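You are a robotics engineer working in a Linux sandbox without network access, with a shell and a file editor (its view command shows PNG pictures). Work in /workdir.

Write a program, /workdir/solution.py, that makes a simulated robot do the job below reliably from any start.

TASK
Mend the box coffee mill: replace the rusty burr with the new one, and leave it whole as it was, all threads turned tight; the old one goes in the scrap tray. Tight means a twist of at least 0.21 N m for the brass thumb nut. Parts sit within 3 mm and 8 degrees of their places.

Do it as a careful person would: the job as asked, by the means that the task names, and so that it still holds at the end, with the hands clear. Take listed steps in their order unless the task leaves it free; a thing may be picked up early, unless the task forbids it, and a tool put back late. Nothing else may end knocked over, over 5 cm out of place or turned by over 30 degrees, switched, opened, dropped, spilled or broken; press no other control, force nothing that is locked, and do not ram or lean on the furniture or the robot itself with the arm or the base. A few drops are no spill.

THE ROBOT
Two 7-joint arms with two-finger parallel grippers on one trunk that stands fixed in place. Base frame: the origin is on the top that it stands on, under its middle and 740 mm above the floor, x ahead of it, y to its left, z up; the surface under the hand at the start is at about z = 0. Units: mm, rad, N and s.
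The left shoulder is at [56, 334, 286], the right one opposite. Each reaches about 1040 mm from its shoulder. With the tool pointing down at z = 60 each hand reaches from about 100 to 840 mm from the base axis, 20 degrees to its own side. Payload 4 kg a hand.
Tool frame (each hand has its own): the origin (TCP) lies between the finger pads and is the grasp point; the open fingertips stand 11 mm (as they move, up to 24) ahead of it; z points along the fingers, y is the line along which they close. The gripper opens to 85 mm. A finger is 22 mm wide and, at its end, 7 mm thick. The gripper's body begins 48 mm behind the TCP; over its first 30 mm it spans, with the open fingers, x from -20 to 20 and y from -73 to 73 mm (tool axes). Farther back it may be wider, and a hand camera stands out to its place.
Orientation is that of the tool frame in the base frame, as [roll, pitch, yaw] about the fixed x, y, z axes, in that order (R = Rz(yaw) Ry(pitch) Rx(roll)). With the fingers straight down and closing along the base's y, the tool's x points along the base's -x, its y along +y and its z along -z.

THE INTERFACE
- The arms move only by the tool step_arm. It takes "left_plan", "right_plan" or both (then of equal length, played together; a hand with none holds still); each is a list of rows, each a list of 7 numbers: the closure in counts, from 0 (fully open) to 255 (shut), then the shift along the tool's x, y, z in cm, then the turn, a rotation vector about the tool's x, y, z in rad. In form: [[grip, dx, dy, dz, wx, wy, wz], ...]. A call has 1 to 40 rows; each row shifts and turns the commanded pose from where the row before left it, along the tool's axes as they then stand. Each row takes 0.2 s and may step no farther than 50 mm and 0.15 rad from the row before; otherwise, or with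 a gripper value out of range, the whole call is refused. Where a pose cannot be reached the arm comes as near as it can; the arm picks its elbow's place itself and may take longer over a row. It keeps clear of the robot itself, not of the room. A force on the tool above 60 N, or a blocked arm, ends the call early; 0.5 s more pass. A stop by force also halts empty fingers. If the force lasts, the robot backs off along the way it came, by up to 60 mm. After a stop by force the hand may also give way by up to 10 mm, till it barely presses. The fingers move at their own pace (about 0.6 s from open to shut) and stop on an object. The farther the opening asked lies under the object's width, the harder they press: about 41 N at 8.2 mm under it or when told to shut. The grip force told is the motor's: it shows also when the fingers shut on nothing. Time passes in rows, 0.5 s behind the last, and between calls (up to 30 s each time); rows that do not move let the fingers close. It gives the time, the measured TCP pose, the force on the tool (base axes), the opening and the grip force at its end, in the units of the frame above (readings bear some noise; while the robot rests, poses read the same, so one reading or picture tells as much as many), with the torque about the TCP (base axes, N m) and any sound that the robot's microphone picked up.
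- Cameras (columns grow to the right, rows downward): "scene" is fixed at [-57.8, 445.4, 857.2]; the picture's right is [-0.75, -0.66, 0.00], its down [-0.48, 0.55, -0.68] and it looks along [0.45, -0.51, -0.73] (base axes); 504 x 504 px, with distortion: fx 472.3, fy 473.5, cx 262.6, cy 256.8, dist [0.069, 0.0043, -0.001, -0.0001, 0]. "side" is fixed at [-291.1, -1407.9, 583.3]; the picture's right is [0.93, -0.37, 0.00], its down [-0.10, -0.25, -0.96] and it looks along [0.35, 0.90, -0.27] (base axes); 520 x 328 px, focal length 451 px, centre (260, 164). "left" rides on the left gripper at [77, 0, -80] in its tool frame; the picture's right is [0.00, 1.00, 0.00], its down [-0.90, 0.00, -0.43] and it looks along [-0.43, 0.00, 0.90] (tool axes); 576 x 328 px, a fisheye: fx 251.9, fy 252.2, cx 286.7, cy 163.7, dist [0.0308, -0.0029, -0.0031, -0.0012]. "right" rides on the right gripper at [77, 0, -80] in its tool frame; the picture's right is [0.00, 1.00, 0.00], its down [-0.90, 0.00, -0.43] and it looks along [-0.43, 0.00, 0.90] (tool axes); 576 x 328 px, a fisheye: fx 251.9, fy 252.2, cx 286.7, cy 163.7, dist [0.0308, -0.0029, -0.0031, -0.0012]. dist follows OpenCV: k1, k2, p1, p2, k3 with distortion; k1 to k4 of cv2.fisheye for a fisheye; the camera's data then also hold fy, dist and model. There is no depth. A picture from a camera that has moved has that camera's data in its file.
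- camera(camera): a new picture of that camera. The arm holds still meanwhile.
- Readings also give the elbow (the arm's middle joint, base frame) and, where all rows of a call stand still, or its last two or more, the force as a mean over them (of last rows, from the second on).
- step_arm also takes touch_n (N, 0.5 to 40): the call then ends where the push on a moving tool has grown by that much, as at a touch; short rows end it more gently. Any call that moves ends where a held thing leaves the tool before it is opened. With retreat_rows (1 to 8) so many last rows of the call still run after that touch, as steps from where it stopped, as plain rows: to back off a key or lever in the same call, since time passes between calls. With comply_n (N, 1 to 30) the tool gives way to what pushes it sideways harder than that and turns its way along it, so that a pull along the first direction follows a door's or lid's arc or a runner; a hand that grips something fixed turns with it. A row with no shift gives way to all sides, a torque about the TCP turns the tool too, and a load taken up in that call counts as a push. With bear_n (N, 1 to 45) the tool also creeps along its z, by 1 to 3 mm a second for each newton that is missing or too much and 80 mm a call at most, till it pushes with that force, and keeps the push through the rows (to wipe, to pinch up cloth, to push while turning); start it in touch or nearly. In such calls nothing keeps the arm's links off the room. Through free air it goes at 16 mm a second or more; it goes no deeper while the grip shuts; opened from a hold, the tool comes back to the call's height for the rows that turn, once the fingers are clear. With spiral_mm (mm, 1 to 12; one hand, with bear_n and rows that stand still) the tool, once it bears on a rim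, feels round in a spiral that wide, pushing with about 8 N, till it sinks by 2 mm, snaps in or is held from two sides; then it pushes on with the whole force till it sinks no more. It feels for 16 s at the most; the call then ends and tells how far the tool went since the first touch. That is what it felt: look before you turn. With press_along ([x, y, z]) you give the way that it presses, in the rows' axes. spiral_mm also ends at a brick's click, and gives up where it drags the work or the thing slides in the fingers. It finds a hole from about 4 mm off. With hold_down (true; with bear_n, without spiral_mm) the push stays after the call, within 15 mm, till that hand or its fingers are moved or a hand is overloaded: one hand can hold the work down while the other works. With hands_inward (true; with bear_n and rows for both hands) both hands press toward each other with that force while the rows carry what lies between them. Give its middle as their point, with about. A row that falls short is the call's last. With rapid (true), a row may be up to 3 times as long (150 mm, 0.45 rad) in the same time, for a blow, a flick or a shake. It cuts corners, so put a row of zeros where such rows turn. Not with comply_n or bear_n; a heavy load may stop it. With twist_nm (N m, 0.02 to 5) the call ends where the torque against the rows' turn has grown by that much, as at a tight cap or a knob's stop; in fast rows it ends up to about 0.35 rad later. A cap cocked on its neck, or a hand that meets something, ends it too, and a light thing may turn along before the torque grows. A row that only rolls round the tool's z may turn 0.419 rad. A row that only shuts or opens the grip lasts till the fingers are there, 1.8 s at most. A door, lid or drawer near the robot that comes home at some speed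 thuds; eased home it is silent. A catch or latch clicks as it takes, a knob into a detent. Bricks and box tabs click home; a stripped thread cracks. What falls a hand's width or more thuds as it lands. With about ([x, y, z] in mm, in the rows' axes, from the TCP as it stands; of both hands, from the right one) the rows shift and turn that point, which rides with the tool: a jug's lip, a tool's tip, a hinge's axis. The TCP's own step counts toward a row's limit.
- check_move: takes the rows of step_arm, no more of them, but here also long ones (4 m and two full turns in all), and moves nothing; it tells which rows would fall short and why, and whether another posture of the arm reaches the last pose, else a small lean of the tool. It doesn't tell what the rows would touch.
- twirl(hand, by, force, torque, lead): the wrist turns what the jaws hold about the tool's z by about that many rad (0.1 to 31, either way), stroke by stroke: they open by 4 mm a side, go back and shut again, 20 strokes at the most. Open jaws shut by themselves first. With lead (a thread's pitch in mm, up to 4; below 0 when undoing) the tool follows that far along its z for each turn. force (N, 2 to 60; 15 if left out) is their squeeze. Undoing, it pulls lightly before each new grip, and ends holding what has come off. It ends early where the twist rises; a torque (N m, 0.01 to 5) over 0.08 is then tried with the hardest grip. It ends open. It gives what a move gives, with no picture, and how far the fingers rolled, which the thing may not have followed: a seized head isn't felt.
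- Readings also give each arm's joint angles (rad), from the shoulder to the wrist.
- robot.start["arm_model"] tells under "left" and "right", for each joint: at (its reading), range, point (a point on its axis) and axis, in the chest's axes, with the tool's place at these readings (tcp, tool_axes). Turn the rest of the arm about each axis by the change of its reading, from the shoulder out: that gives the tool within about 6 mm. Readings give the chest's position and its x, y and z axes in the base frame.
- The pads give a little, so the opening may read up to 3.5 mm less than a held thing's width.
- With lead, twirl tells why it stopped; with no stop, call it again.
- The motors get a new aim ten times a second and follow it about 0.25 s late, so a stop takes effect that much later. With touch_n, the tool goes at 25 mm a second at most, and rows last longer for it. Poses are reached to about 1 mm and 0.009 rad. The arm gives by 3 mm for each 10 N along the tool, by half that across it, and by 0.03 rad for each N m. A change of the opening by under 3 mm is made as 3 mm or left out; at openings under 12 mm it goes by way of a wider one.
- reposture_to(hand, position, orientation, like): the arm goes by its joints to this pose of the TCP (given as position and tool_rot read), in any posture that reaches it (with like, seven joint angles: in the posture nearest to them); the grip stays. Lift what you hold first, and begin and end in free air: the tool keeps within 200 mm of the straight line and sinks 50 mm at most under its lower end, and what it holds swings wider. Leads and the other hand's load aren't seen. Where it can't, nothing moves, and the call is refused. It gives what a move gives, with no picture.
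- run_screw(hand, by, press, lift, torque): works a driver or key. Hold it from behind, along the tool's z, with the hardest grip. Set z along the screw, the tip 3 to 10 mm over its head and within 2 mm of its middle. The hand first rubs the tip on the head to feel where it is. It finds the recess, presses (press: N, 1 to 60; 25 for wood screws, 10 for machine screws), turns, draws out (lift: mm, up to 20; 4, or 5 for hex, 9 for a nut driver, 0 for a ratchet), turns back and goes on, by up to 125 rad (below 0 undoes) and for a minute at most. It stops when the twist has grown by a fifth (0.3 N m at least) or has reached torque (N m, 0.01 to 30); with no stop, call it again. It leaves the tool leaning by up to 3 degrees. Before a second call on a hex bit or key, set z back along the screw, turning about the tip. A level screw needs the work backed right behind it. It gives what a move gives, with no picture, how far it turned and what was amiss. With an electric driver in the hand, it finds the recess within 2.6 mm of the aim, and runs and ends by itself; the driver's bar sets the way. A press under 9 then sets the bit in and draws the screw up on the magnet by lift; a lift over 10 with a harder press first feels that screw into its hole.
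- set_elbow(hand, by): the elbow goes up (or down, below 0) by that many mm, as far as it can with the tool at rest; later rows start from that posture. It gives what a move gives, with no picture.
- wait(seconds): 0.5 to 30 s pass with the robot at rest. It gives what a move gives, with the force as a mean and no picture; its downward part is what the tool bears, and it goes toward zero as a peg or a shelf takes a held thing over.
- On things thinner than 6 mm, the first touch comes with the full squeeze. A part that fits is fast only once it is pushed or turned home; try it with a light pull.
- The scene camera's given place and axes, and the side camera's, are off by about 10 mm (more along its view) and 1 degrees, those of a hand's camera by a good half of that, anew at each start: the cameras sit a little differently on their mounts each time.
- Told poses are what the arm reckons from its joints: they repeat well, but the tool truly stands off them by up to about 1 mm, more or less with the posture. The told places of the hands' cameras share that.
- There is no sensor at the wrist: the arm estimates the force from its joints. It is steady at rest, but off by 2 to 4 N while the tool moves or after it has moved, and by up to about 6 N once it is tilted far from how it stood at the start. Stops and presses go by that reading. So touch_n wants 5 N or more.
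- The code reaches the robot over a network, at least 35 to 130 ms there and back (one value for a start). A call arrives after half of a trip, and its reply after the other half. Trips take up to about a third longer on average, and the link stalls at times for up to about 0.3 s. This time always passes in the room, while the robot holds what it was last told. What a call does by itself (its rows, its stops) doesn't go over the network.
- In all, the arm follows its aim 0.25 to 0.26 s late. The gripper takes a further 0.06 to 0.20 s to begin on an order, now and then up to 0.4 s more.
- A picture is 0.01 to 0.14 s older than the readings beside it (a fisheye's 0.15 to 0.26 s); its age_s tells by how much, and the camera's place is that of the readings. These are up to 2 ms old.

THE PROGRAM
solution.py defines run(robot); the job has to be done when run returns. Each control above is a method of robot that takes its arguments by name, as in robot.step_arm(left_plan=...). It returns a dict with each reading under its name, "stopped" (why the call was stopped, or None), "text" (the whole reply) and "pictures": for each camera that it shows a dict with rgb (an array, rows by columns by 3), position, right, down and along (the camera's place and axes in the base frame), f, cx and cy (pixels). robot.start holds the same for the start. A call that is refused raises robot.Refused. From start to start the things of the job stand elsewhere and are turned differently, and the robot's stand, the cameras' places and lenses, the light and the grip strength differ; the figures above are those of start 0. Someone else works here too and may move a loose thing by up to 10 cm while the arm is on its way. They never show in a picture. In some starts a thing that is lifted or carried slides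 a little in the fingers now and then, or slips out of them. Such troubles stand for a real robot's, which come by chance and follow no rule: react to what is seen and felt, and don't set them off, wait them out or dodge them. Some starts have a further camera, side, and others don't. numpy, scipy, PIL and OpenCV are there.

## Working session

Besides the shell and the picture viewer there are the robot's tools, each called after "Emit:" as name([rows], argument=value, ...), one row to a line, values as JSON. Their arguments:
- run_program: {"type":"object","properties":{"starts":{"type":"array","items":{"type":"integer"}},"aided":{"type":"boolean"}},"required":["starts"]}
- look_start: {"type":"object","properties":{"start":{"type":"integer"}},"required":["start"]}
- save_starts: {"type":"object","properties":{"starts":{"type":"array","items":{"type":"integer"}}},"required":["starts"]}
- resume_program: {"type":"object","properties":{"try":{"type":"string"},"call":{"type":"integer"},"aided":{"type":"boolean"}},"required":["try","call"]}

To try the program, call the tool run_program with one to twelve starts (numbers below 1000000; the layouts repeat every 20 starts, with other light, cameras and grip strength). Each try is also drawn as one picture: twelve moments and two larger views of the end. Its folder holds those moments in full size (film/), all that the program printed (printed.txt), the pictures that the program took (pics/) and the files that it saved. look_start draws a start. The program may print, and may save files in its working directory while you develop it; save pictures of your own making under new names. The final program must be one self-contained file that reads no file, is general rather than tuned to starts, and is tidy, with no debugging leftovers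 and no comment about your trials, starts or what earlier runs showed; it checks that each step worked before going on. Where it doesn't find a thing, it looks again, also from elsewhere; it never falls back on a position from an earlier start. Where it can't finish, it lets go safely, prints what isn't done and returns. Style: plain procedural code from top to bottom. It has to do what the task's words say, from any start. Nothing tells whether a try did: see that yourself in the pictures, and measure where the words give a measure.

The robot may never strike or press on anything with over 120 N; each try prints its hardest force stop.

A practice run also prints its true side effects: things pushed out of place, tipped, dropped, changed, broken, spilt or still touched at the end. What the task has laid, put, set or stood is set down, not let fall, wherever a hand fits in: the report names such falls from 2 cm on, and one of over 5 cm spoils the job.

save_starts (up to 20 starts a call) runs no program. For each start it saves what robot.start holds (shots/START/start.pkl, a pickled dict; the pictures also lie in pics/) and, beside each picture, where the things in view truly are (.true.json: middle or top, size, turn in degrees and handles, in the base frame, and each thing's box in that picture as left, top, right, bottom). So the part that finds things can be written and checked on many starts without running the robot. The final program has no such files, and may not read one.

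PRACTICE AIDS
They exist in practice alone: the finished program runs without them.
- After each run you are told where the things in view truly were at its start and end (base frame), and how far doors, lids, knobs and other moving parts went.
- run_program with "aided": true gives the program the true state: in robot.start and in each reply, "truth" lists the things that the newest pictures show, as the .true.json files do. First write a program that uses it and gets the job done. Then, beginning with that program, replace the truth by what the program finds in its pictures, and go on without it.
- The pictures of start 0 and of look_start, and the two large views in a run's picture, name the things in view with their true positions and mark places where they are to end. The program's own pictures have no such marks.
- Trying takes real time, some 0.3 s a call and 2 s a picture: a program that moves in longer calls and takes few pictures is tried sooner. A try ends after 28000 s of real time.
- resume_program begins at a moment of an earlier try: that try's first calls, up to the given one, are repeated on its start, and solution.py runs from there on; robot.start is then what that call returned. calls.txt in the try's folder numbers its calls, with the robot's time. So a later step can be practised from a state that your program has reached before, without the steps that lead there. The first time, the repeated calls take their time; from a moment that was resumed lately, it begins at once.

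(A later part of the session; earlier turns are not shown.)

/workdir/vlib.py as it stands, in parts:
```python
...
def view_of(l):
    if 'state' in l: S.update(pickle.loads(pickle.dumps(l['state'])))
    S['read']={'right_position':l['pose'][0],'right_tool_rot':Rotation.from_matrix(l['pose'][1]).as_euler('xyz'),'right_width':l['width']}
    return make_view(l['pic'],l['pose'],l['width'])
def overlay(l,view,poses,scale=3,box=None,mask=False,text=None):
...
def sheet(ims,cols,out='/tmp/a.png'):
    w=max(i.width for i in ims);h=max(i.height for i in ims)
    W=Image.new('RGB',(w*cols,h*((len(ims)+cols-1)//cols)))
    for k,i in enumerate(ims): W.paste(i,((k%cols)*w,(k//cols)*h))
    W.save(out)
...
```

Emit:
run_program(starts=[112,113,114,115,116,117,118,119,120,122,123,128])

```text
start 112: the program ran to its end; ended at 584 s after 297 calls; force stops 0; side effects: none; picture: runs/029_start112/film.png
truly, at the start (base frame, mm): new burr middle [183.0, -49.0, 20.0], turned -168.0 degrees; grinding ring middle [265.0, 230.0, 79.0], turned -90.0 degrees; brass hopper middle [265.0, 230.0, 110.0], turned -90.0 degrees; spacer sleeve middle [265.0, 230.0, 118.0], turned -90.0 degrees; crank handle middle [265.0, 216.0, 149.0], turned -90.0 degrees; brass thumb nut middle [265.0, 230.0, 157.0], turned -90.0 degrees; rusty burr middle [265.0, 230.0, 78.0], turned -90.0 degrees; scrap tray inside top [305.0, -100.0, 12.0], turned -90.0 degrees; scrap tray middle [305.0, -100.0, 20.0], turned -90.0 degrees; box coffee mill leaflet middle [562.0, 213.0, 133.0], turned -91.0 degrees; box mill body middle [265.0, 230.0, 84.0], turned -90.0 degrees; box mill drawer middle [258.0, 230.0, 31.0], slid to 0.0 (shut 0.0, open 60.0); green board middle [285.0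, 230.0, 4.0], turned -90.0 degrees; blue napkin middle [284.0, -321.0, 25.0], its own corners [[300.0, -289.0, 1.0], [394.0, -329.0, 1.0], [316.0, -270.0, 36.0], [164.0, -302.0, 30.0]], 18% lying open
truly, at the end (base frame, mm): new burr middle [265.0, 230.0, 78.0], turned 171.0 degrees; grinding ring middle [264.0, 230.0, 79.0], turned -69.0 degrees; brass hopper middle [264.0, 229.0, 110.0], turned -89.0 degrees; spacer sleeve middle [264.0, 229.0, 118.0], turned -89.0 degrees; crank handle middle [265.0, 216.0, 148.0], turned -89.0 degrees; brass thumb nut middle [265.0, 229.0, 156.0], turned 68.0 degrees; rusty burr middle [305.0, -100.0, 24.0], turned -79.0 degrees; scrap tray inside top [305.0, -100.0, 12.0], turned -90.0 degrees; scrap tray middle [305.0, -100.0, 20.0], turned -90.0 degrees; blue napkin middle [284.0, -321.0, 25.0], its own corners [[300.0, -289.0, 1.0], [394.0, -329.0, 1.0], [316.0, -270.0, 36.0], [164.0, -302.0, 30.0]], 18% lying open; box mill body middle [265.0, 229.0, 84.0], turned -89.0 degrees; box mill drawer middle [258.0, 229.0, 31.0], slid to 0.0 (shut 0.0, open 60.0); green board middle [285.0, 230.0, 4.0], turned -90.0 degrees
truly, parts that move: box mill drawer slides from 0 (shut) to 60 (open) mm: 0 at the start, 0 to 0 on the way, 0 at the end
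[227|14] NOTE ['stopped in row 7 (right hand): the held thing left the tool; the commanded pose is now the measured one'] [264.8, 229.9, 155.4] 69.3 [-1.7, 0.8, -0.9]
The hopper slipped out of the fingers.
[227|14] > recover hopper
[566|45] is_tight  True [-20, -21, -11, 0, -8, -8, -18, 0, -12, -10, -8, -18, -9, -12, -11, -14, -8, -7, -6, -3, -19, -14, -6, -16, -13, -7, 4, 6, 25, 17, 20, 12, 8, 55, 
The mill is mended and the old burr lies in the scrap tray.
[584|47] end real 1564

start 113: the program ran to its end; ended at 762 s after 267 calls; force stops 0; side effects: none; picture: runs/029_start113/film.png
truly, at the start (base frame, mm): new burr middle [195.0, -47.0, 20.0], turned -174.0 degrees; grinding ring middle [265.0, 130.0, 79.0], turned -90.0 degrees; brass hopper middle [265.0, 130.0, 110.0], turned -90.0 degrees; spacer sleeve middle [265.0, 130.0, 118.0], turned -90.0 degrees; crank handle middle [265.0, 116.0, 149.0], turned -90.0 degrees; brass thumb nut middle [265.0, 130.0, 157.0], turned -90.0 degrees; rusty burr middle [265.0, 130.0, 78.0], turned -90.0 degrees; scrap tray inside top [305.0, -200.0, 12.0], turned -90.0 degrees; box mill body middle [265.0, 130.0, 84.0], turned -90.0 degrees; box mill drawer middle [258.0, 130.0, 31.0], slid to 0.0 (shut 0.0, open 60.0); box coffee mill leaflet middle [550.0, 130.0, 133.0], turned -90.0 degrees; scrap tray middle [305.0, -200.0, 20.0], turned -90.0 degrees; green board middle [285.0, 130.0, 4.0], turned -90.0 degrees
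truly, at the end (base frame, mm): new burr middle [265.0, 130.0, 78.0], turned 175.0 degrees; grinding ring middle [265.0, 130.0, 79.0], turned -90.0 degrees; brass hopper middle [265.0, 129.0, 110.0], turned -90.0 degrees; spacer sleeve middle [265.0, 129.0, 118.0], turned -78.0 degrees; crank handle middle [335.0, -113.0, 32.0], turned 114.0 degrees; brass thumb nut middle [388.0, 170.0, 17.0], turned -62.0 degrees; rusty burr middle [305.0, -204.0, 24.0], turned -74.0 degrees; scrap tray inside top [305.0, -201.0, 12.0], turned -90.0 degrees; box mill body middle [265.0, 129.0, 84.0], turned -89.0 degrees; box mill drawer middle [258.0, 129.0, 31.0], slid to 0.0 (shut 0.0, open 60.0); green board middle [285.0, 130.0, 4.0], turned -90.0 degrees; box coffee mill leaflet middle [550.0, 130.0, 133.0], turned -90.0 degrees; scrap tray middle [305.0, -201.0, 20.0], turned -90.0 degrees
truly, parts that move: box mill drawer slides from 0 (shut) to 60 (open) mm: 0 at the start, 0 to 0 on the way, 0 at the end
[403|38] NOTE ['stopped in row 9 (right hand): the held thing left the tool; the commanded pose is now the measured one'] [313.2, -2.6, 203.2] 12.6 [-1.1, 1.0, -0.5]
The crank slipped out of the fingers.
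[403|38] > recover crank
[421|42] > rescue crank
[497|46] > rescue crank
Not done, from putting the mill together with the new burr on: the crank is not to be seen
[762|63] end real 1858

start 114: the program ran to its end; ended at 691 s after 322 calls; force stops 0; side effects: none; picture: runs/029_start114/film.png
truly, at the start (base frame, mm): new burr middle [202.0, -86.0, 20.0], turned -19.0 degrees; grinding ring middle [265.0, 180.0, 79.0], turned -90.0 degrees; brass hopper middle [265.0, 180.0, 110.0], turned -90.0 degrees; spacer sleeve middle [265.0, 180.0, 118.0], turned -90.0 degrees; crank handle middle [265.0, 166.0, 149.0], turned -90.0 degrees; brass thumb nut middle [265.0, 180.0, 157.0], turned -90.0 degrees; scrap tray inside top [305.0, -150.0, 12.0], turned -90.0 degrees; scrap tray middle [305.0, -150.0, 20.0], turned -90.0 degrees; box mill body middle [265.0, 180.0, 84.0], turned -90.0 degrees; box coffee mill leaflet middle [556.0, 177.0, 133.0], turned -89.0 degrees; box mill drawer middle [258.0, 180.0, 31.0], slid to 0.0 (shut 0.0, open 60.0); green board middle [285.0, 180.0, 4.0], turned -90.0 degrees; blue napkin middle [284.0, -371.0, 25.0], its own corners [[300.0, -339.0, 1.0], [394.0, -379.0, 1.0], [316.0, -320.0, 36.0], [164.0, -352.0, 30.0]], 18% lying open
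truly, at the end (base frame, mm): new burr middle [264.0, 179.0, 78.0], turned -42.0 degrees; grinding ring middle [263.0, 180.0, 79.0], turned -89.0 degrees; brass hopper middle [264.0, 179.0, 110.0], turned -91.0 degrees; spacer sleeve middle [265.0, 178.0, 118.0], turned -89.0 degrees; crank handle middle [265.0, 165.0, 148.0], turned -90.0 degrees; brass thumb nut middle [265.0, 179.0, 156.0], turned 20.0 degrees; rusty burr middle [301.0, -151.0, 24.0], turned -78.0 degrees; scrap tray inside top [305.0, -149.0, 12.0], turned -90.0 degrees; scrap tray middle [305.0, -149.0, 20.0], turned -90.0 degrees; blue napkin middle [284.0, -371.0, 25.0], its own corners [[300.0, -339.0, 1.0], [394.0, -379.0, 1.0], [316.0, -320.0, 36.0], [164.0, -352.0, 30.0]], 18% lying open; box mill body middle [265.0, 179.0, 84.0], turned -90.0 degrees; box mill drawer middle [258.0, 179.0, 31.0], slid to -0.0 (shut 0.0, open 60.0); green board middle [285.0, 181.0, 4.0], turned -90.0 degrees
truly, parts that move: box mill drawer slides from 0 (shut) to 60 (open) mm: 0 at the start, 0 to 0 on the way, -0 at the end
[294|21] > recover new burr
[311|25] > rescue new burr
[510|44] NOTE ['the right tool went since the first touch: [-0.3, -0.8, -0.3]', 'stopped in row 2 (right hand): it sank and bears again, or is held from two sides; the co
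[672|52] is_tight  True [18, 10, 8, 18, 11, 4, 10, 4, 16, 11, 16, 3, 23, 11, 11, 11, -1, -9, 13, 29, 32, 28, 20, 10, 20, 11, 3, 14, 19, 13, 26, 46, 52, 58, 61]
The mill is mended and the old burr lies in the scrap tray.
[691|54] end real 1729

start 115: the program ran to its end; ended at 699 s after 327 calls; force stops 0; side effects: none; picture: runs/029_start115/film.png
truly, at the start (base frame, mm): new burr middle [237.0, 59.0, 20.0], turned -39.0 degrees; grinding ring middle [315.0, 230.0, 79.0], turned -90.0 degrees; brass hopper middle [315.0, 230.0, 110.0], turned -90.0 degrees; spacer sleeve middle [315.0, 230.0, 118.0], turned -90.0 degrees; crank handle middle [315.0, 216.0, 149.0], turned -90.0 degrees; brass thumb nut middle [315.0, 230.0, 157.0], turned -90.0 degrees; rusty burr middle [315.0, 230.0, 78.0], turned -90.0 degrees; scrap tray inside top [350.0, -16.0, 12.0], turned -145.0 degrees; scrap tray middle [350.0, -16.0, 20.0], turned -145.0 degrees; box coffee mill leaflet middle [600.0, 230.0, 133.0], turned -90.0 degrees; box mill body middle [315.0, 230.0, 84.0], turned -90.0 degrees; box mill drawer middle [308.0, 230.0, 31.0], slid to 0.0 (shut 0.0, open 60.0)
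truly, at the end (base frame, mm): new burr middle [315.0, 230.0, 78.0], turned -48.0 degrees; grinding ring middle [315.0, 230.0, 79.0], turned -90.0 degrees; brass hopper middle [315.0, 230.0, 110.0], turned -91.0 degrees; spacer sleeve middle [315.0, 230.0, 118.0], turned -91.0 degrees; crank handle middle [315.0, 216.0, 148.0], turned -91.0 degrees; brass thumb nut middle [315.0, 230.0, 156.0], turned 75.0 degrees; rusty burr middle [349.0, -16.0, 24.0], turned -90.0 degrees; scrap tray inside top [350.0, -16.0, 12.0], turned -145.0 degrees; scrap tray middle [350.0, -16.0, 20.0], turned -145.0 degrees; blue napkin middle [334.0, -321.0, 25.0], its own corners [[350.0, -289.0, 1.0], [444.0, -329.0, 1.0], [366.0, -270.0, 36.0], [214.0, -302.0, 30.0]], 18% lying open; box mill body middle [315.0, 230.0, 84.0], turned -90.0 degrees; box mill drawer middle [308.0, 230.0, 31.0], slid to 0.0 (shut 0.0, open 60.0); green board middle [335.0, 230.0, 4.0], turned -90.0 degrees; box coffee mill leaflet middle [600.0, 230.0, 133.0], turned -90.0 degrees
truly, parts that move: box mill drawer slides from 0 (shut) to 60 (open) mm: 0 at the start, 0 to 0 on the way, 0 at the end
[447|42] > recover nut
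[464|46] > rescue nut
[678|53] is_tight  True [9, 6, 1, 3, -6, 4, 3, -2, -5, 23, 6, 8, 19, 16, 2, 20, 14, 7, 1, 28, 19, 11, 12, 6, 5, 19, -3, 9, 17, 10, 24, 21, 25, 24, 41, 22, 36, 60, 58]
The mill is mended and the old burr lies in the scrap tray.
[699|55] end real 1709

start 116: the program ran to its end; ended at 586 s after 297 calls; force stops 0; side effects: none; picture: runs/029_start116/film.png
truly, at the start (base frame, mm): new burr middle [215.0, 103.0, 20.0], turned 62.0 degrees; grinding ring middle [265.0, 230.0, 79.0], turned -90.0 degrees; brass hopper middle [265.0, 230.0, 110.0], turned -90.0 degrees; spacer sleeve middle [265.0, 230.0, 118.0], turned -90.0 degrees; crank handle middle [265.0, 216.0, 149.0], turned -90.0 degrees; brass thumb nut middle [265.0, 230.0, 157.0], turned -90.0 degrees; rusty burr middle [265.0, 230.0, 78.0], turned -90.0 degrees; scrap tray inside top [305.0, -100.0, 12.0], turned -90.0 degrees; scrap tray middle [305.0, -100.0, 20.0], turned -90.0 degrees; box coffee mill leaflet middle [558.0, 231.0, 133.0], turned -88.0 degrees; box mill body middle [265.0, 230.0, 84.0], turned -90.0 degrees; box mill drawer middle [258.0, 230.0, 31.0], slid to 0.0 (shut 0.0, open 60.0); green board middle [285.0, 230.0, 4.0], turned -90.0 degrees; instant coffee jar lid middle [870.0, 420.0, 256.0], turned 180.0 degrees
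truly, at the end (base frame, mm): new burr middle [265.0, 230.0, 78.0], turned 2.0 degrees; grinding ring middle [265.0, 231.0, 79.0], turned -60.0 degrees; brass hopper middle [265.0, 230.0, 110.0], turned -91.0 degrees; spacer sleeve middle [265.0, 230.0, 118.0], turned -91.0 degrees; crank handle middle [265.0, 216.0, 148.0], turned -91.0 degrees; brass thumb nut middle [265.0, 229.0, 156.0], turned 66.0 degrees; rusty burr middle [302.0, -102.0, 24.0], turned -80.0 degrees; scrap tray inside top [305.0, -100.0, 12.0], turned -90.0 degrees; scrap tray middle [305.0, -100.0, 20.0], turned -90.0 degrees; blue napkin middle [284.0, -321.0, 25.0], its own corners [[300.0, -289.0, 1.0], [394.0, -329.0, 1.0], [316.0, -270.0, 36.0], [164.0, -302.0, 30.0]], 18% lying open; box mill body middle [265.0, 229.0, 84.0], turned -90.0 degrees; box mill drawer middle [258.0, 229.0, 31.0], slid to 0.0 (shut 0.0, open 60.0); green board middle [285.0, 230.0, 4.0], turned -90.0 degrees
truly, parts that move: box mill drawer slides from 0 (shut) to 60 (open) mm: 0 at the start, 0 to 0 on the way, 0 at the end
[566|43] is_tight  True [-6, 4, -5, 0, -2, -10, 1, 0, -1, -6, 11, 20, 3, 11, -1, -11, -1, -8, 9, -17, -4, -4, 23, 11, 8, 3, 5, 14, 18, -3, 11, 18, 24, 20, 35, 31, 8, 23, 
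The mill is mended and the old burr lies in the scrap tray.
[586|45] end real 1521

start 117: the program ran to its end; ended at 625 s after 297 calls; force stops 0; side effects: none; picture: runs/029_start117/film.png
truly, at the start (base frame, mm): new burr middle [265.0, -178.0, 20.0], turned 34.0 degrees; grinding ring middle [315.0, 80.0, 79.0], turned -90.0 degrees; brass hopper middle [315.0, 80.0, 110.0], turned -90.0 degrees; spacer sleeve middle [315.0, 80.0, 118.0], turned -90.0 degrees; crank handle middle [315.0, 66.0, 149.0], turned -90.0 degrees; brass thumb nut middle [315.0, 80.0, 157.0], turned -90.0 degrees; scrap tray inside top [355.0, -250.0, 12.0], turned -90.0 degrees; box coffee mill leaflet middle [612.0, 115.0, 133.0], turned -90.0 degrees; box mill body middle [315.0, 80.0, 84.0], turned -90.0 degrees; box mill drawer middle [308.0, 80.0, 31.0], slid to 0.0 (shut 0.0, open 60.0); green board middle [335.0, 80.0, 4.0], turned -90.0 degrees; scrap tray middle [355.0, -250.0, 20.0], turned -90.0 degrees
truly, at the end (base frame, mm): new burr middle [315.0, 79.0, 78.0], turned 23.0 degrees; grinding ring middle [315.0, 79.0, 79.0], turned -107.0 degrees; brass hopper middle [315.0, 79.0, 110.0], turned -88.0 degrees; spacer sleeve middle [315.0, 79.0, 118.0], turned -88.0 degrees; crank handle middle [316.0, 65.0, 148.0], turned -88.0 degrees; brass thumb nut middle [316.0, 78.0, 156.0], turned 23.0 degrees; rusty burr middle [355.0, -248.0, 24.0], turned -78.0 degrees; scrap tray inside top [355.0, -250.0, 12.0], turned -90.0 degrees; scrap tray middle [355.0, -250.0, 20.0], turned -90.0 degrees; blue napkin middle [334.0, -471.0, 25.0], its own corners [[350.0, -439.0, 1.0], [444.0, -479.0, 1.0], [366.0, -420.0, 36.0], [214.0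, -452.0, 30.0]], 18% lying open; box mill body middle [316.0, 78.0, 84.0], turned -88.0 degrees; box mill drawer middle [309.0, 78.0, 31.0], slid to 0.0 (shut 0.0, open 60.0); green board middle [335.0, 80.0, 4.0], turned -90.0 degrees
truly, parts that move: box mill drawer slides from 0 (shut) to 60 (open) mm: 0 at the start, 0 to 0 on the way, 0 at the end
[346|29] > recover hopper
[606|48] is_tight  True [5, 4, 12, 17, 3, 9, 11, 10, 3, 22, 5, 0, 9, 10, 8, 15, 15, 3, 9, 10, 20, 9, 7, 10, 13, 12, 21, 32, 38, 43, 48, 60, 62]
The mill is mended and the old burr lies in the scrap tray.
[625|50] end real 1596

start 118: the program ran to its end; ended at 569 s after 285 calls; force stops 0; side effects: none; picture: runs/029_start118/film.png
truly, at the start (base frame, mm): new burr middle [243.0, -157.0, 20.0], turned 136.0 degrees; grinding ring middle [315.0, 130.0, 79.0], turned -90.0 degrees; brass hopper middle [315.0, 130.0, 110.0], turned -90.0 degrees; spacer sleeve middle [315.0, 130.0, 118.0], turned -90.0 degrees; crank handle middle [315.0, 116.0, 149.0], turned -90.0 degrees; brass thumb nut middle [315.0, 130.0, 157.0], turned -90.0 degrees; scrap tray inside top [355.0, -200.0, 12.0], turned -90.0 degrees; scrap tray middle [355.0, -200.0, 20.0], turned -90.0 degrees; box mill body middle [315.0, 130.0, 84.0], turned -90.0 degrees; box mill drawer middle [308.0, 130.0, 31.0], slid to 0.0 (shut 0.0, open 60.0); box coffee mill leaflet middle [608.0, 146.0, 133.0], turned -91.0 degrees; green board middle [335.0, 130.0, 4.0], turned -90.0 degrees; blue napkin middle [334.0, -421.0, 25.0], its own corners [[350.0, -389.0, 1.0], [444.0, -429.0, 1.0], [366.0, -370.0, 36.0], [214.0, -402.0, 30.0]], 18% lying open
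truly, at the end (base frame, mm): new burr middle [314.0, 130.0, 78.0], turned 115.0 degrees; grinding ring middle [314.0, 130.0, 79.0], turned -91.0 degrees; brass hopper middle [314.0, 130.0, 110.0], turned -91.0 degrees; spacer sleeve middle [314.0, 130.0, 118.0], turned -91.0 degrees; crank handle middle [314.0, 117.0, 148.0], turned -91.0 degrees; brass thumb nut middle [314.0, 130.0, 156.0], turned 21.0 degrees; rusty burr middle [351.0, -199.0, 24.0], turned -80.0 degrees; scrap tray inside top [355.0, -200.0, 12.0], turned -90.0 degrees; scrap tray middle [355.0, -200.0, 20.0], turned -90.0 degrees; blue napkin middle [334.0, -421.0, 25.0], its own corners [[350.0, -389.0, 1.0], [444.0, -429.0, 1.0], [366.0, -370.0, 36.0], [214.0, -402.0, 30.0]], 18% lying open; box mill body middle [314.0, 130.0, 84.0], turned -90.0 degrees; box mill drawer middle [307.0, 130.0, 31.0], slid to 0.0 (shut 0.0, open 60.0); green board middle [335.0, 130.0, 4.0], turned -90.0 degrees
truly, parts that move: box mill drawer slides from 0 (shut) to 60 (open) mm: 0 at the start, 0 to 0 on the way, 0 at the end
[550|43] is_tight  True [27, 8, 27, 13, 18, 10, 15, 16, 13, 8, 13, 23, 21, 20, 22, 7, 21, 20, 28, 21, 26, 8, 24, 6, 28, 33, 37, 53, 40, 44, 70, 72]
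The mill is mended and the old burr lies in the scrap tray.
[569|45] end real 1461

start 119: the program ran to its end; ended at 556 s after 286 calls; force stops 0; side effects: none; picture: runs/029_start119/film.png
truly, at the start (base frame, mm): new burr middle [237.0, -236.0, 20.0], turned 17.0 degrees; grinding ring middle [315.0, 30.0, 79.0], turned -90.0 degrees; brass hopper middle [315.0, 30.0, 110.0], turned -90.0 degrees; spacer sleeve middle [315.0, 30.0, 118.0], turned -90.0 degrees; crank handle middle [315.0, 16.0, 149.0], turned -90.0 degrees; brass thumb nut middle [315.0, 30.0, 157.0], turned -90.0 degrees; scrap tray inside top [355.0, -300.0, 12.0], turned -90.0 degrees; scrap tray middle [355.0, -300.0, 20.0], turned -90.0 degrees; box coffee mill leaflet middle [609.0, 65.0, 133.0], turned -88.0 degrees; box mill body middle [315.0, 30.0, 84.0], turned -90.0 degrees; blue napkin middle [334.0, -521.0, 25.0], its own corners [[350.0, -489.0, 1.0], [444.0, -529.0, 1.0], [366.0, -470.0, 36.0], [214.0, -502.0, 30.0]], 18% lying open; box mill drawer middle [308.0, 30.0, 31.0], slid to 0.0 (shut 0.0, open 60.0); green board middle [335.0, 30.0, 4.0], turned -90.0 degrees
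truly, at the end (base frame, mm): new burr middle [316.0, 29.0, 78.0], turned 16.0 degrees; grinding ring middle [317.0, 30.0, 79.0], turned -108.0 degrees; brass hopper middle [316.0, 29.0, 110.0], turned -88.0 degrees; spacer sleeve middle [316.0, 29.0, 118.0], turned -88.0 degrees; crank handle middle [317.0, 16.0, 148.0], turned -88.0 degrees; brass thumb nut middle [316.0, 29.0, 156.0], turned 19.0 degrees; rusty burr middle [356.0, -298.0, 24.0], turned -78.0 degrees; scrap tray inside top [355.0, -300.0, 12.0], turned -90.0 degrees; scrap tray middle [355.0, -300.0, 20.0], turned -90.0 degrees; blue napkin middle [334.0, -521.0, 25.0], its own corners [[350.0, -489.0, 1.0], [444.0, -529.0, 1.0], [366.0, -470.0, 36.0], [214.0, -502.0, 30.0]], 18% lying open; box mill body middle [316.0, 29.0, 84.0], turned -88.0 degrees; box mill drawer middle [309.0, 29.0, 31.0], slid to 0.0 (shut 0.0, open 60.0); green board middle [335.0, 30.0, 4.0], turned -90.0 degrees
truly, parts that move: box mill drawer slides from 0 (shut) to 60 (open) mm: 0 at the start, 0 to 0 on the way, 0 at the end
[537|43] is_tight  True [-5, -7, 3, -24, -10, -2, -18, -14, -8, -12, -5, -26, -6, -14, -2, 1, -9, -12, -14, -7, -19, -4, -19, -19, -17, -3, 8, 15, 21, 32, 38, 40]
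The mill is mended and the old burr lies in the scrap tray.
[556|45] end real 1388

start 120: the program ran to its end; ended at 560 s after 288 calls; force stops 0; side effects: none; picture: runs/029_start120/film.png
truly, at the start (base frame, mm): new burr middle [254.0, -111.0, 20.0], turned -8.0 degrees; grinding ring middle [315.0, 130.0, 79.0], turned -90.0 degrees; brass hopper middle [315.0, 130.0, 110.0], turned -90.0 degrees; spacer sleeve middle [315.0, 130.0, 118.0], turned -90.0 degrees; crank handle middle [315.0, 116.0, 149.0], turned -90.0 degrees; brass thumb nut middle [315.0, 130.0, 157.0], turned -90.0 degrees; rusty burr middle [315.0, 130.0, 78.0], turned -90.0 degrees; scrap tray inside top [355.0, -200.0, 12.0], turned -90.0 degrees; box mill body middle [315.0, 130.0, 84.0], turned -90.0 degrees; box coffee mill leaflet middle [606.0, 127.0, 133.0], turned -89.0 degrees; box mill drawer middle [308.0, 130.0, 31.0], slid to 0.0 (shut 0.0, open 60.0); green board middle [335.0, 130.0, 4.0], turned -90.0 degrees; scrap tray middle [355.0, -200.0, 20.0], turned -90.0 degrees
truly, at the end (base frame, mm): new burr middle [316.0, 129.0, 78.0], turned -10.0 degrees; grinding ring middle [317.0, 130.0, 79.0], turned -89.0 degrees; brass hopper middle [316.0, 129.0, 110.0], turned -90.0 degrees; spacer sleeve middle [316.0, 129.0, 118.0], turned -89.0 degrees; crank handle middle [316.0, 115.0, 148.0], turned -89.0 degrees; brass thumb nut middle [316.0, 129.0, 156.0], turned 27.0 degrees; rusty burr middle [353.0, -198.0, 24.0], turned -79.0 degrees; scrap tray inside top [355.0, -200.0, 12.0], turned -90.0 degrees; scrap tray middle [355.0, -200.0, 20.0], turned -90.0 degrees; blue napkin middle [334.0, -421.0, 25.0], its own corners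 [[350.0, -389.0, 1.0], [444.0, -429.0, 1.0], [366.0, -370.0, 36.0], [214.0, -402.0, 30.0]], 18% lying open; box mill body middle [316.0, 129.0, 84.0], turned -89.0 degrees; box mill drawer middle [309.0, 129.0, 31.0], slid to 0.0 (shut 0.0, open 60.0); green board middle [335.0, 130.0, 4.0], turned -90.0 degrees
truly, parts that move: box mill drawer slides from 0 (shut) to 60 (open) mm: 0 at the start, 0 to 0 on the way, 0 at the end
[541|43] is_tight  True [20, -1, 8, -6, -13, -4, 2, 5, 6, 16, -1, 9, 12, 10, 8, 6, 2, 8, -3, -10, 9, -2, 29, 11, 0, 12, -6, 19, 31, 36, 39, 53, 67]
The mill is mended and the old burr lies in the scrap tray.
[560|45] end real 1440

start 122: the program ran to its end; ended at 633 s after 302 calls; force stops 0; side effects: none; picture: runs/029_start122/film.png
truly, at the start (base frame, mm): new burr middle [269.0, 14.0, 20.0], turned 86.0 degrees; grinding ring middle [315.0, 130.0, 79.0], turned -90.0 degrees; brass hopper middle [315.0, 130.0, 110.0], turned -90.0 degrees; spacer sleeve middle [315.0, 130.0, 118.0], turned -90.0 degrees; crank handle middle [315.0, 116.0, 149.0], turned -90.0 degrees; brass thumb nut middle [315.0, 130.0, 157.0], turned -90.0 degrees; scrap tray inside top [273.0, -176.0, 12.0], turned -171.0 degrees; scrap tray middle [273.0, -176.0, 20.0], turned -171.0 degrees; box mill body middle [315.0, 130.0, 84.0], turned -90.0 degrees; box coffee mill leaflet middle [610.0, 118.0, 133.0], turned -90.0 degrees; box mill drawer middle [308.0, 130.0, 31.0], slid to 0.0 (shut 0.0, open 60.0); green board middle [335.0, 130.0, 4.0], turned -90.0 degrees
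truly, at the end (base frame, mm): new burr middle [315.0, 129.0, 78.0], turned 58.0 degrees; grinding ring middle [315.0, 130.0, 79.0], turned -109.0 degrees; brass hopper middle [316.0, 129.0, 110.0], turned -88.0 degrees; spacer sleeve middle [316.0, 129.0, 118.0], turned -89.0 degrees; crank handle middle [316.0, 116.0, 148.0], turned -88.0 degrees; brass thumb nut middle [316.0, 129.0, 156.0], turned 25.0 degrees; rusty burr middle [273.0, -173.0, 24.0], turned -90.0 degrees; scrap tray inside top [273.0, -176.0, 12.0], turned -171.0 degrees; scrap tray middle [273.0, -176.0, 20.0], turned -171.0 degrees; blue napkin middle [334.0, -421.0, 25.0], its own corners [[350.0, -389.0, 1.0], [444.0, -429.0, 1.0], [366.0, -370.0, 36.0], [214.0, -402.0, 30.0]], 18% lying open; box mill body middle [316.0, 129.0, 84.0], turned -88.0 degrees; box mill drawer middle [309.0, 129.0, 31.0], slid to 0.0 (shut 0.0, open 60.0); green board middle [335.0, 130.0, 4.0], turned -90.0 degrees
truly, parts that move: box mill drawer slides from 0 (shut) to 60 (open) mm: 0 at the start, 0 to 0 on the way, 0 at the end
[297|21] > recover new burr
[367|28] NOTE ['the right tool went since the first touch: [-0.2, -1.6, -80.1]'] [320.3, 122.3, 104.5] 36.9 [-1.8, 1.2, -1.3]
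[614|48] is_tight  True [11, -5, -3, -6, -6, -1, -2, -8, -1, -5, -5, -2, -10, 1, 18, 8, 4, 7, 13, 5, -8, -2, 0, 13, -2, 5, 2, -4, 0, 18, 23, 25, 26, 41, 58]
The mill is mended and the old burr lies in the scrap tray.
[633|50] end real 1645

start 123: the program ran to its end; ended at 563 s after 287 calls; force stops 0; side effects: none; picture: runs/029_start123/film.png
truly, at the start (base frame, mm): new burr middle [204.0, 53.0, 20.0], turned -123.0 degrees; grinding ring middle [265.0, 180.0, 79.0], turned -90.0 degrees; brass hopper middle [265.0, 180.0, 110.0], turned -90.0 degrees; spacer sleeve middle [265.0, 180.0, 118.0], turned -90.0 degrees; crank handle middle [265.0, 166.0, 149.0], turned -90.0 degrees; brass thumb nut middle [265.0, 180.0, 157.0], turned -90.0 degrees; scrap tray inside top [227.0, -93.0, 12.0], turned 70.0 degrees; box coffee mill leaflet middle [554.0, 159.0, 133.0], turned -91.0 degrees; scrap tray middle [227.0, -93.0, 20.0], turned 70.0 degrees; box mill body middle [265.0, 180.0, 84.0], turned -90.0 degrees; box mill drawer middle [258.0, 180.0, 31.0], slid to 0.0 (shut 0.0, open 60.0); green board middle [285.0, 180.0, 4.0], turned -90.0 degrees; frappe glass middle [880.0, 540.0, 208.0], turned 38.0 degrees; instant coffee jar lid middle [870.0, 370.0, 256.0], turned 180.0 degrees
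truly, at the end (base frame, mm): new burr middle [262.0, 179.0, 78.0], turned -134.0 degrees; grinding ring middle [262.0, 179.0, 79.0], turned -85.0 degrees; brass hopper middle [262.0, 178.0, 110.0], turned -84.0 degrees; spacer sleeve middle [263.0, 179.0, 118.0], turned -84.0 degrees; crank handle middle [264.0, 165.0, 148.0], turned -85.0 degrees; brass thumb nut middle [263.0, 178.0, 156.0], turned -14.0 degrees; rusty burr middle [227.0, -95.0, 24.0], turned -85.0 degrees; scrap tray inside top [227.0, -93.0, 12.0], turned 70.0 degrees; scrap tray middle [227.0, -93.0, 20.0], turned 70.0 degrees; blue napkin middle [284.0, -371.0, 25.0], its own corners [[300.0, -339.0, 1.0], [394.0, -379.0, 1.0], [316.0, -320.0, 36.0], [164.0, -352.0, 30.0]], 18% lying open; box mill body middle [263.0, 178.0, 84.0], turned -85.0 degrees; box mill drawer middle [256.0, 178.0, 31.0], slid to 0.0 (shut 0.0, open 60.0); green board middle [285.0, 180.0, 4.0], turned -90.0 degrees
truly, parts that move: box mill drawer slides from 0 (shut) to 60 (open) mm: 0 at the start, 0 to 0 on the way, 0 at the end
[545|43] is_tight  True [22, 19, 23, 4, 13, 9, 19, 1, 23, 16, 9, 23, 13, 19, 8, 19, 14, 15, 21, 17, 23, 16, 22, 27, 21, 16, 8, 40, 37, 51, 44, 60, 79]
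The mill is mended and the old burr lies in the scrap tray.
[563|45] end real 1438

start 128: the program ran to its end; ended at 567 s after 283 calls; force stops 0; side effects: none; picture: runs/029_start128/film.png
truly, at the start (base frame, mm): new burr middle [253.0, 19.0, 20.0], turned -29.0 degrees; grinding ring middle [315.0, 130.0, 79.0], turned -90.0 degrees; brass hopper middle [315.0, 130.0, 110.0], turned -90.0 degrees; spacer sleeve middle [315.0, 130.0, 118.0], turned -90.0 degrees; crank handle middle [315.0, 116.0, 149.0], turned -90.0 degrees; brass thumb nut middle [315.0, 130.0, 157.0], turned -90.0 degrees; rusty burr middle [315.0, 130.0, 78.0], turned -90.0 degrees; scrap tray inside top [317.0, -91.0, 12.0], turned 28.0 degrees; box coffee mill leaflet middle [600.0, 130.0, 133.0], turned -90.0 degrees; scrap tray middle [317.0, -91.0, 20.0], turned 28.0 degrees; box mill body middle [315.0, 130.0, 84.0], turned -90.0 degrees; box mill drawer middle [308.0, 130.0, 31.0], slid to 0.0 (shut 0.0, open 60.0); green board middle [335.0, 130.0, 4.0], turned -90.0 degrees
truly, at the end (base frame, mm): new burr middle [315.0, 131.0, 78.0], turned -40.0 degrees; grinding ring middle [315.0, 131.0, 79.0], turned -110.0 degrees; brass hopper middle [316.0, 131.0, 110.0], turned -89.0 degrees; spacer sleeve middle [315.0, 131.0, 118.0], turned -90.0 degrees; crank handle middle [316.0, 117.0, 148.0], turned -89.0 degrees; brass thumb nut middle [315.0, 130.0, 156.0], turned 28.0 degrees; rusty burr middle [318.0, -88.0, 24.0], turned -90.0 degrees; scrap tray inside top [317.0, -91.0, 12.0], turned 28.0 degrees; scrap tray middle [317.0, -91.0, 20.0], turned 28.0 degrees; box mill body middle [315.0, 130.0, 84.0], turned -90.0 degrees; box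 mill drawer middle [308.0, 130.0, 31.0], slid to 0.0 (shut 0.0, open 60.0); green board middle [335.0, 130.0, 4.0], turned -90.0 degrees; blue napkin middle [334.0, -421.0, 25.0], its own corners [[350.0, -389.0, 1.0], [444.0, -429.0, 1.0], [366.0, -370.0, 36.0], [214.0, -402.0, 30.0]], 18% lying open; box coffee mill leaflet middle [600.0, 130.0, 133.0], turned -90.0 degrees
truly, parts that move: box mill drawer slides from 0 (shut) to 60 (open) mm: 0 at the start, 0 to 0 on the way, 0 at the end
[548|43] is_tight  True [16, 19, 18, 14, 13, 6, 7, 9, 7, 18, 11, 16, 22, 20, 28, 19, 18, 16, 19, 31, 18, 9, 15, 25, 28, 25, 30, 58, 60, 65]
The mill is mended and the old burr lies in the scrap tray.
[567|45] end real 1473
```

```bash
cd /workdir; ./tr 029_start113 "left the tool" 70 | grep -v "recognise"
```

```text
[403|38] NOTE ['stopped in row 9 (right hand): the held thing left the tool; the commanded pose is now the measured one'] [313.2, -2.6, 203.2] 12.6 [-1.1, 1.0, -0.5]
[403|38] > recover crank
[407|39] strangers [[337.0, 3.0]]
[421|42] fit_anyhow crank [337.4 2.5 25. ] 380.94 0.71 [336.3 0.1 18.2] tilt 172 h -131 true [None, None]
[421|42] choose_grip crank 1.0 (([345. , 8.7, 35.6]), 20, -15, 22, 36)
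[463|42] descend True [-0.3 0.4 -0.3] [-2.3, 1.1, 1.0]
[464|42] seize crank True 21.1 42.7 [-1.8, 0.5, 1.3] yaw 20
[467|42] > stand_up crank
[467|42] > touch_down 
[476|42] lower 0.35 [-2.2, -0.7, 0.1] xy [0.4 0.2]
[483|43] strangers [[297.0, -28.0]]
[497|46] fit_anyhow crank [296.9 -28.3 25. ] 373.08 0.69 [295.8 -30.2 18.8] tilt 172 h -129 true [None, None]
[497|46] choose_grip crank 1.0 (([308.1, -17.9, 37.2]), -130, -30, 22, 36)
[535|46] descend True [0.5 0.1 0.2] [-2.5, 0.9, -0.7]
[536|46] seize crank True 21.5 42.9 [-2.9, 0.7, -0.8] yaw -130
[539|46] > stand_up crank
[539|46] > touch_down 
[547|46] lower -1.31 [-2.0, 2.2, -1.7] xy [0.5 0.3]
[554|47] strangers [[318.0, -69.0], [332.0, -126.0]]
[568|50] fit_anyhow crank [317.5 -68.8 25. ] 32.95 0.34 [ 339. -113.6 24.9] tilt 83 h 29 true [None, None]
[615|53] fit_anyhow crank [ 332.4 -126.3 25. ] 41.44 0.34 [ 340.7 -112.8 25.3] tilt 80 h 31 true [None, None]
[654|54] strangers [[318.0, -69.0], [331.0, -126.0]]
[654|54] changes []
[657|55] strangers [[318.0, -70.0], [334.0, -127.0]]
[657|55] changes []
[661|56] strangers [[318.0, -67.0]]
[661|56] changes []
[665|57] strangers [[319.0, -68.0], [332.0, -125.0]]
[665|57] changes []
[682|60] fit_anyhow crank [ 305.4 -200.2 23. ] -12.63 0.27 [ 263. -211.3 5.8] tilt 172 h 24 true [None, None]
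[730|63] fit_anyhow crank [265.8 128.5 103. ] -65.96 0.12 [307.3 133.2 72.4] tilt 89 h 178 true [None, None]
[762|63] end real 1858
```

```bash
cd /workdir && cat > t19.py <<'E'
from vlib import *
L=pickle.load(open('runs/029_start113/log.pkl','rb'))
ims=[overlay(L[i],view_of(L[i]),{},1.2,text=str(i)) for i in (40,41,44,45,48,49)]
sheet(ims,2)
E
OMP_NUM_THREADS=1 python t19.py
```

```text
(no output)
```

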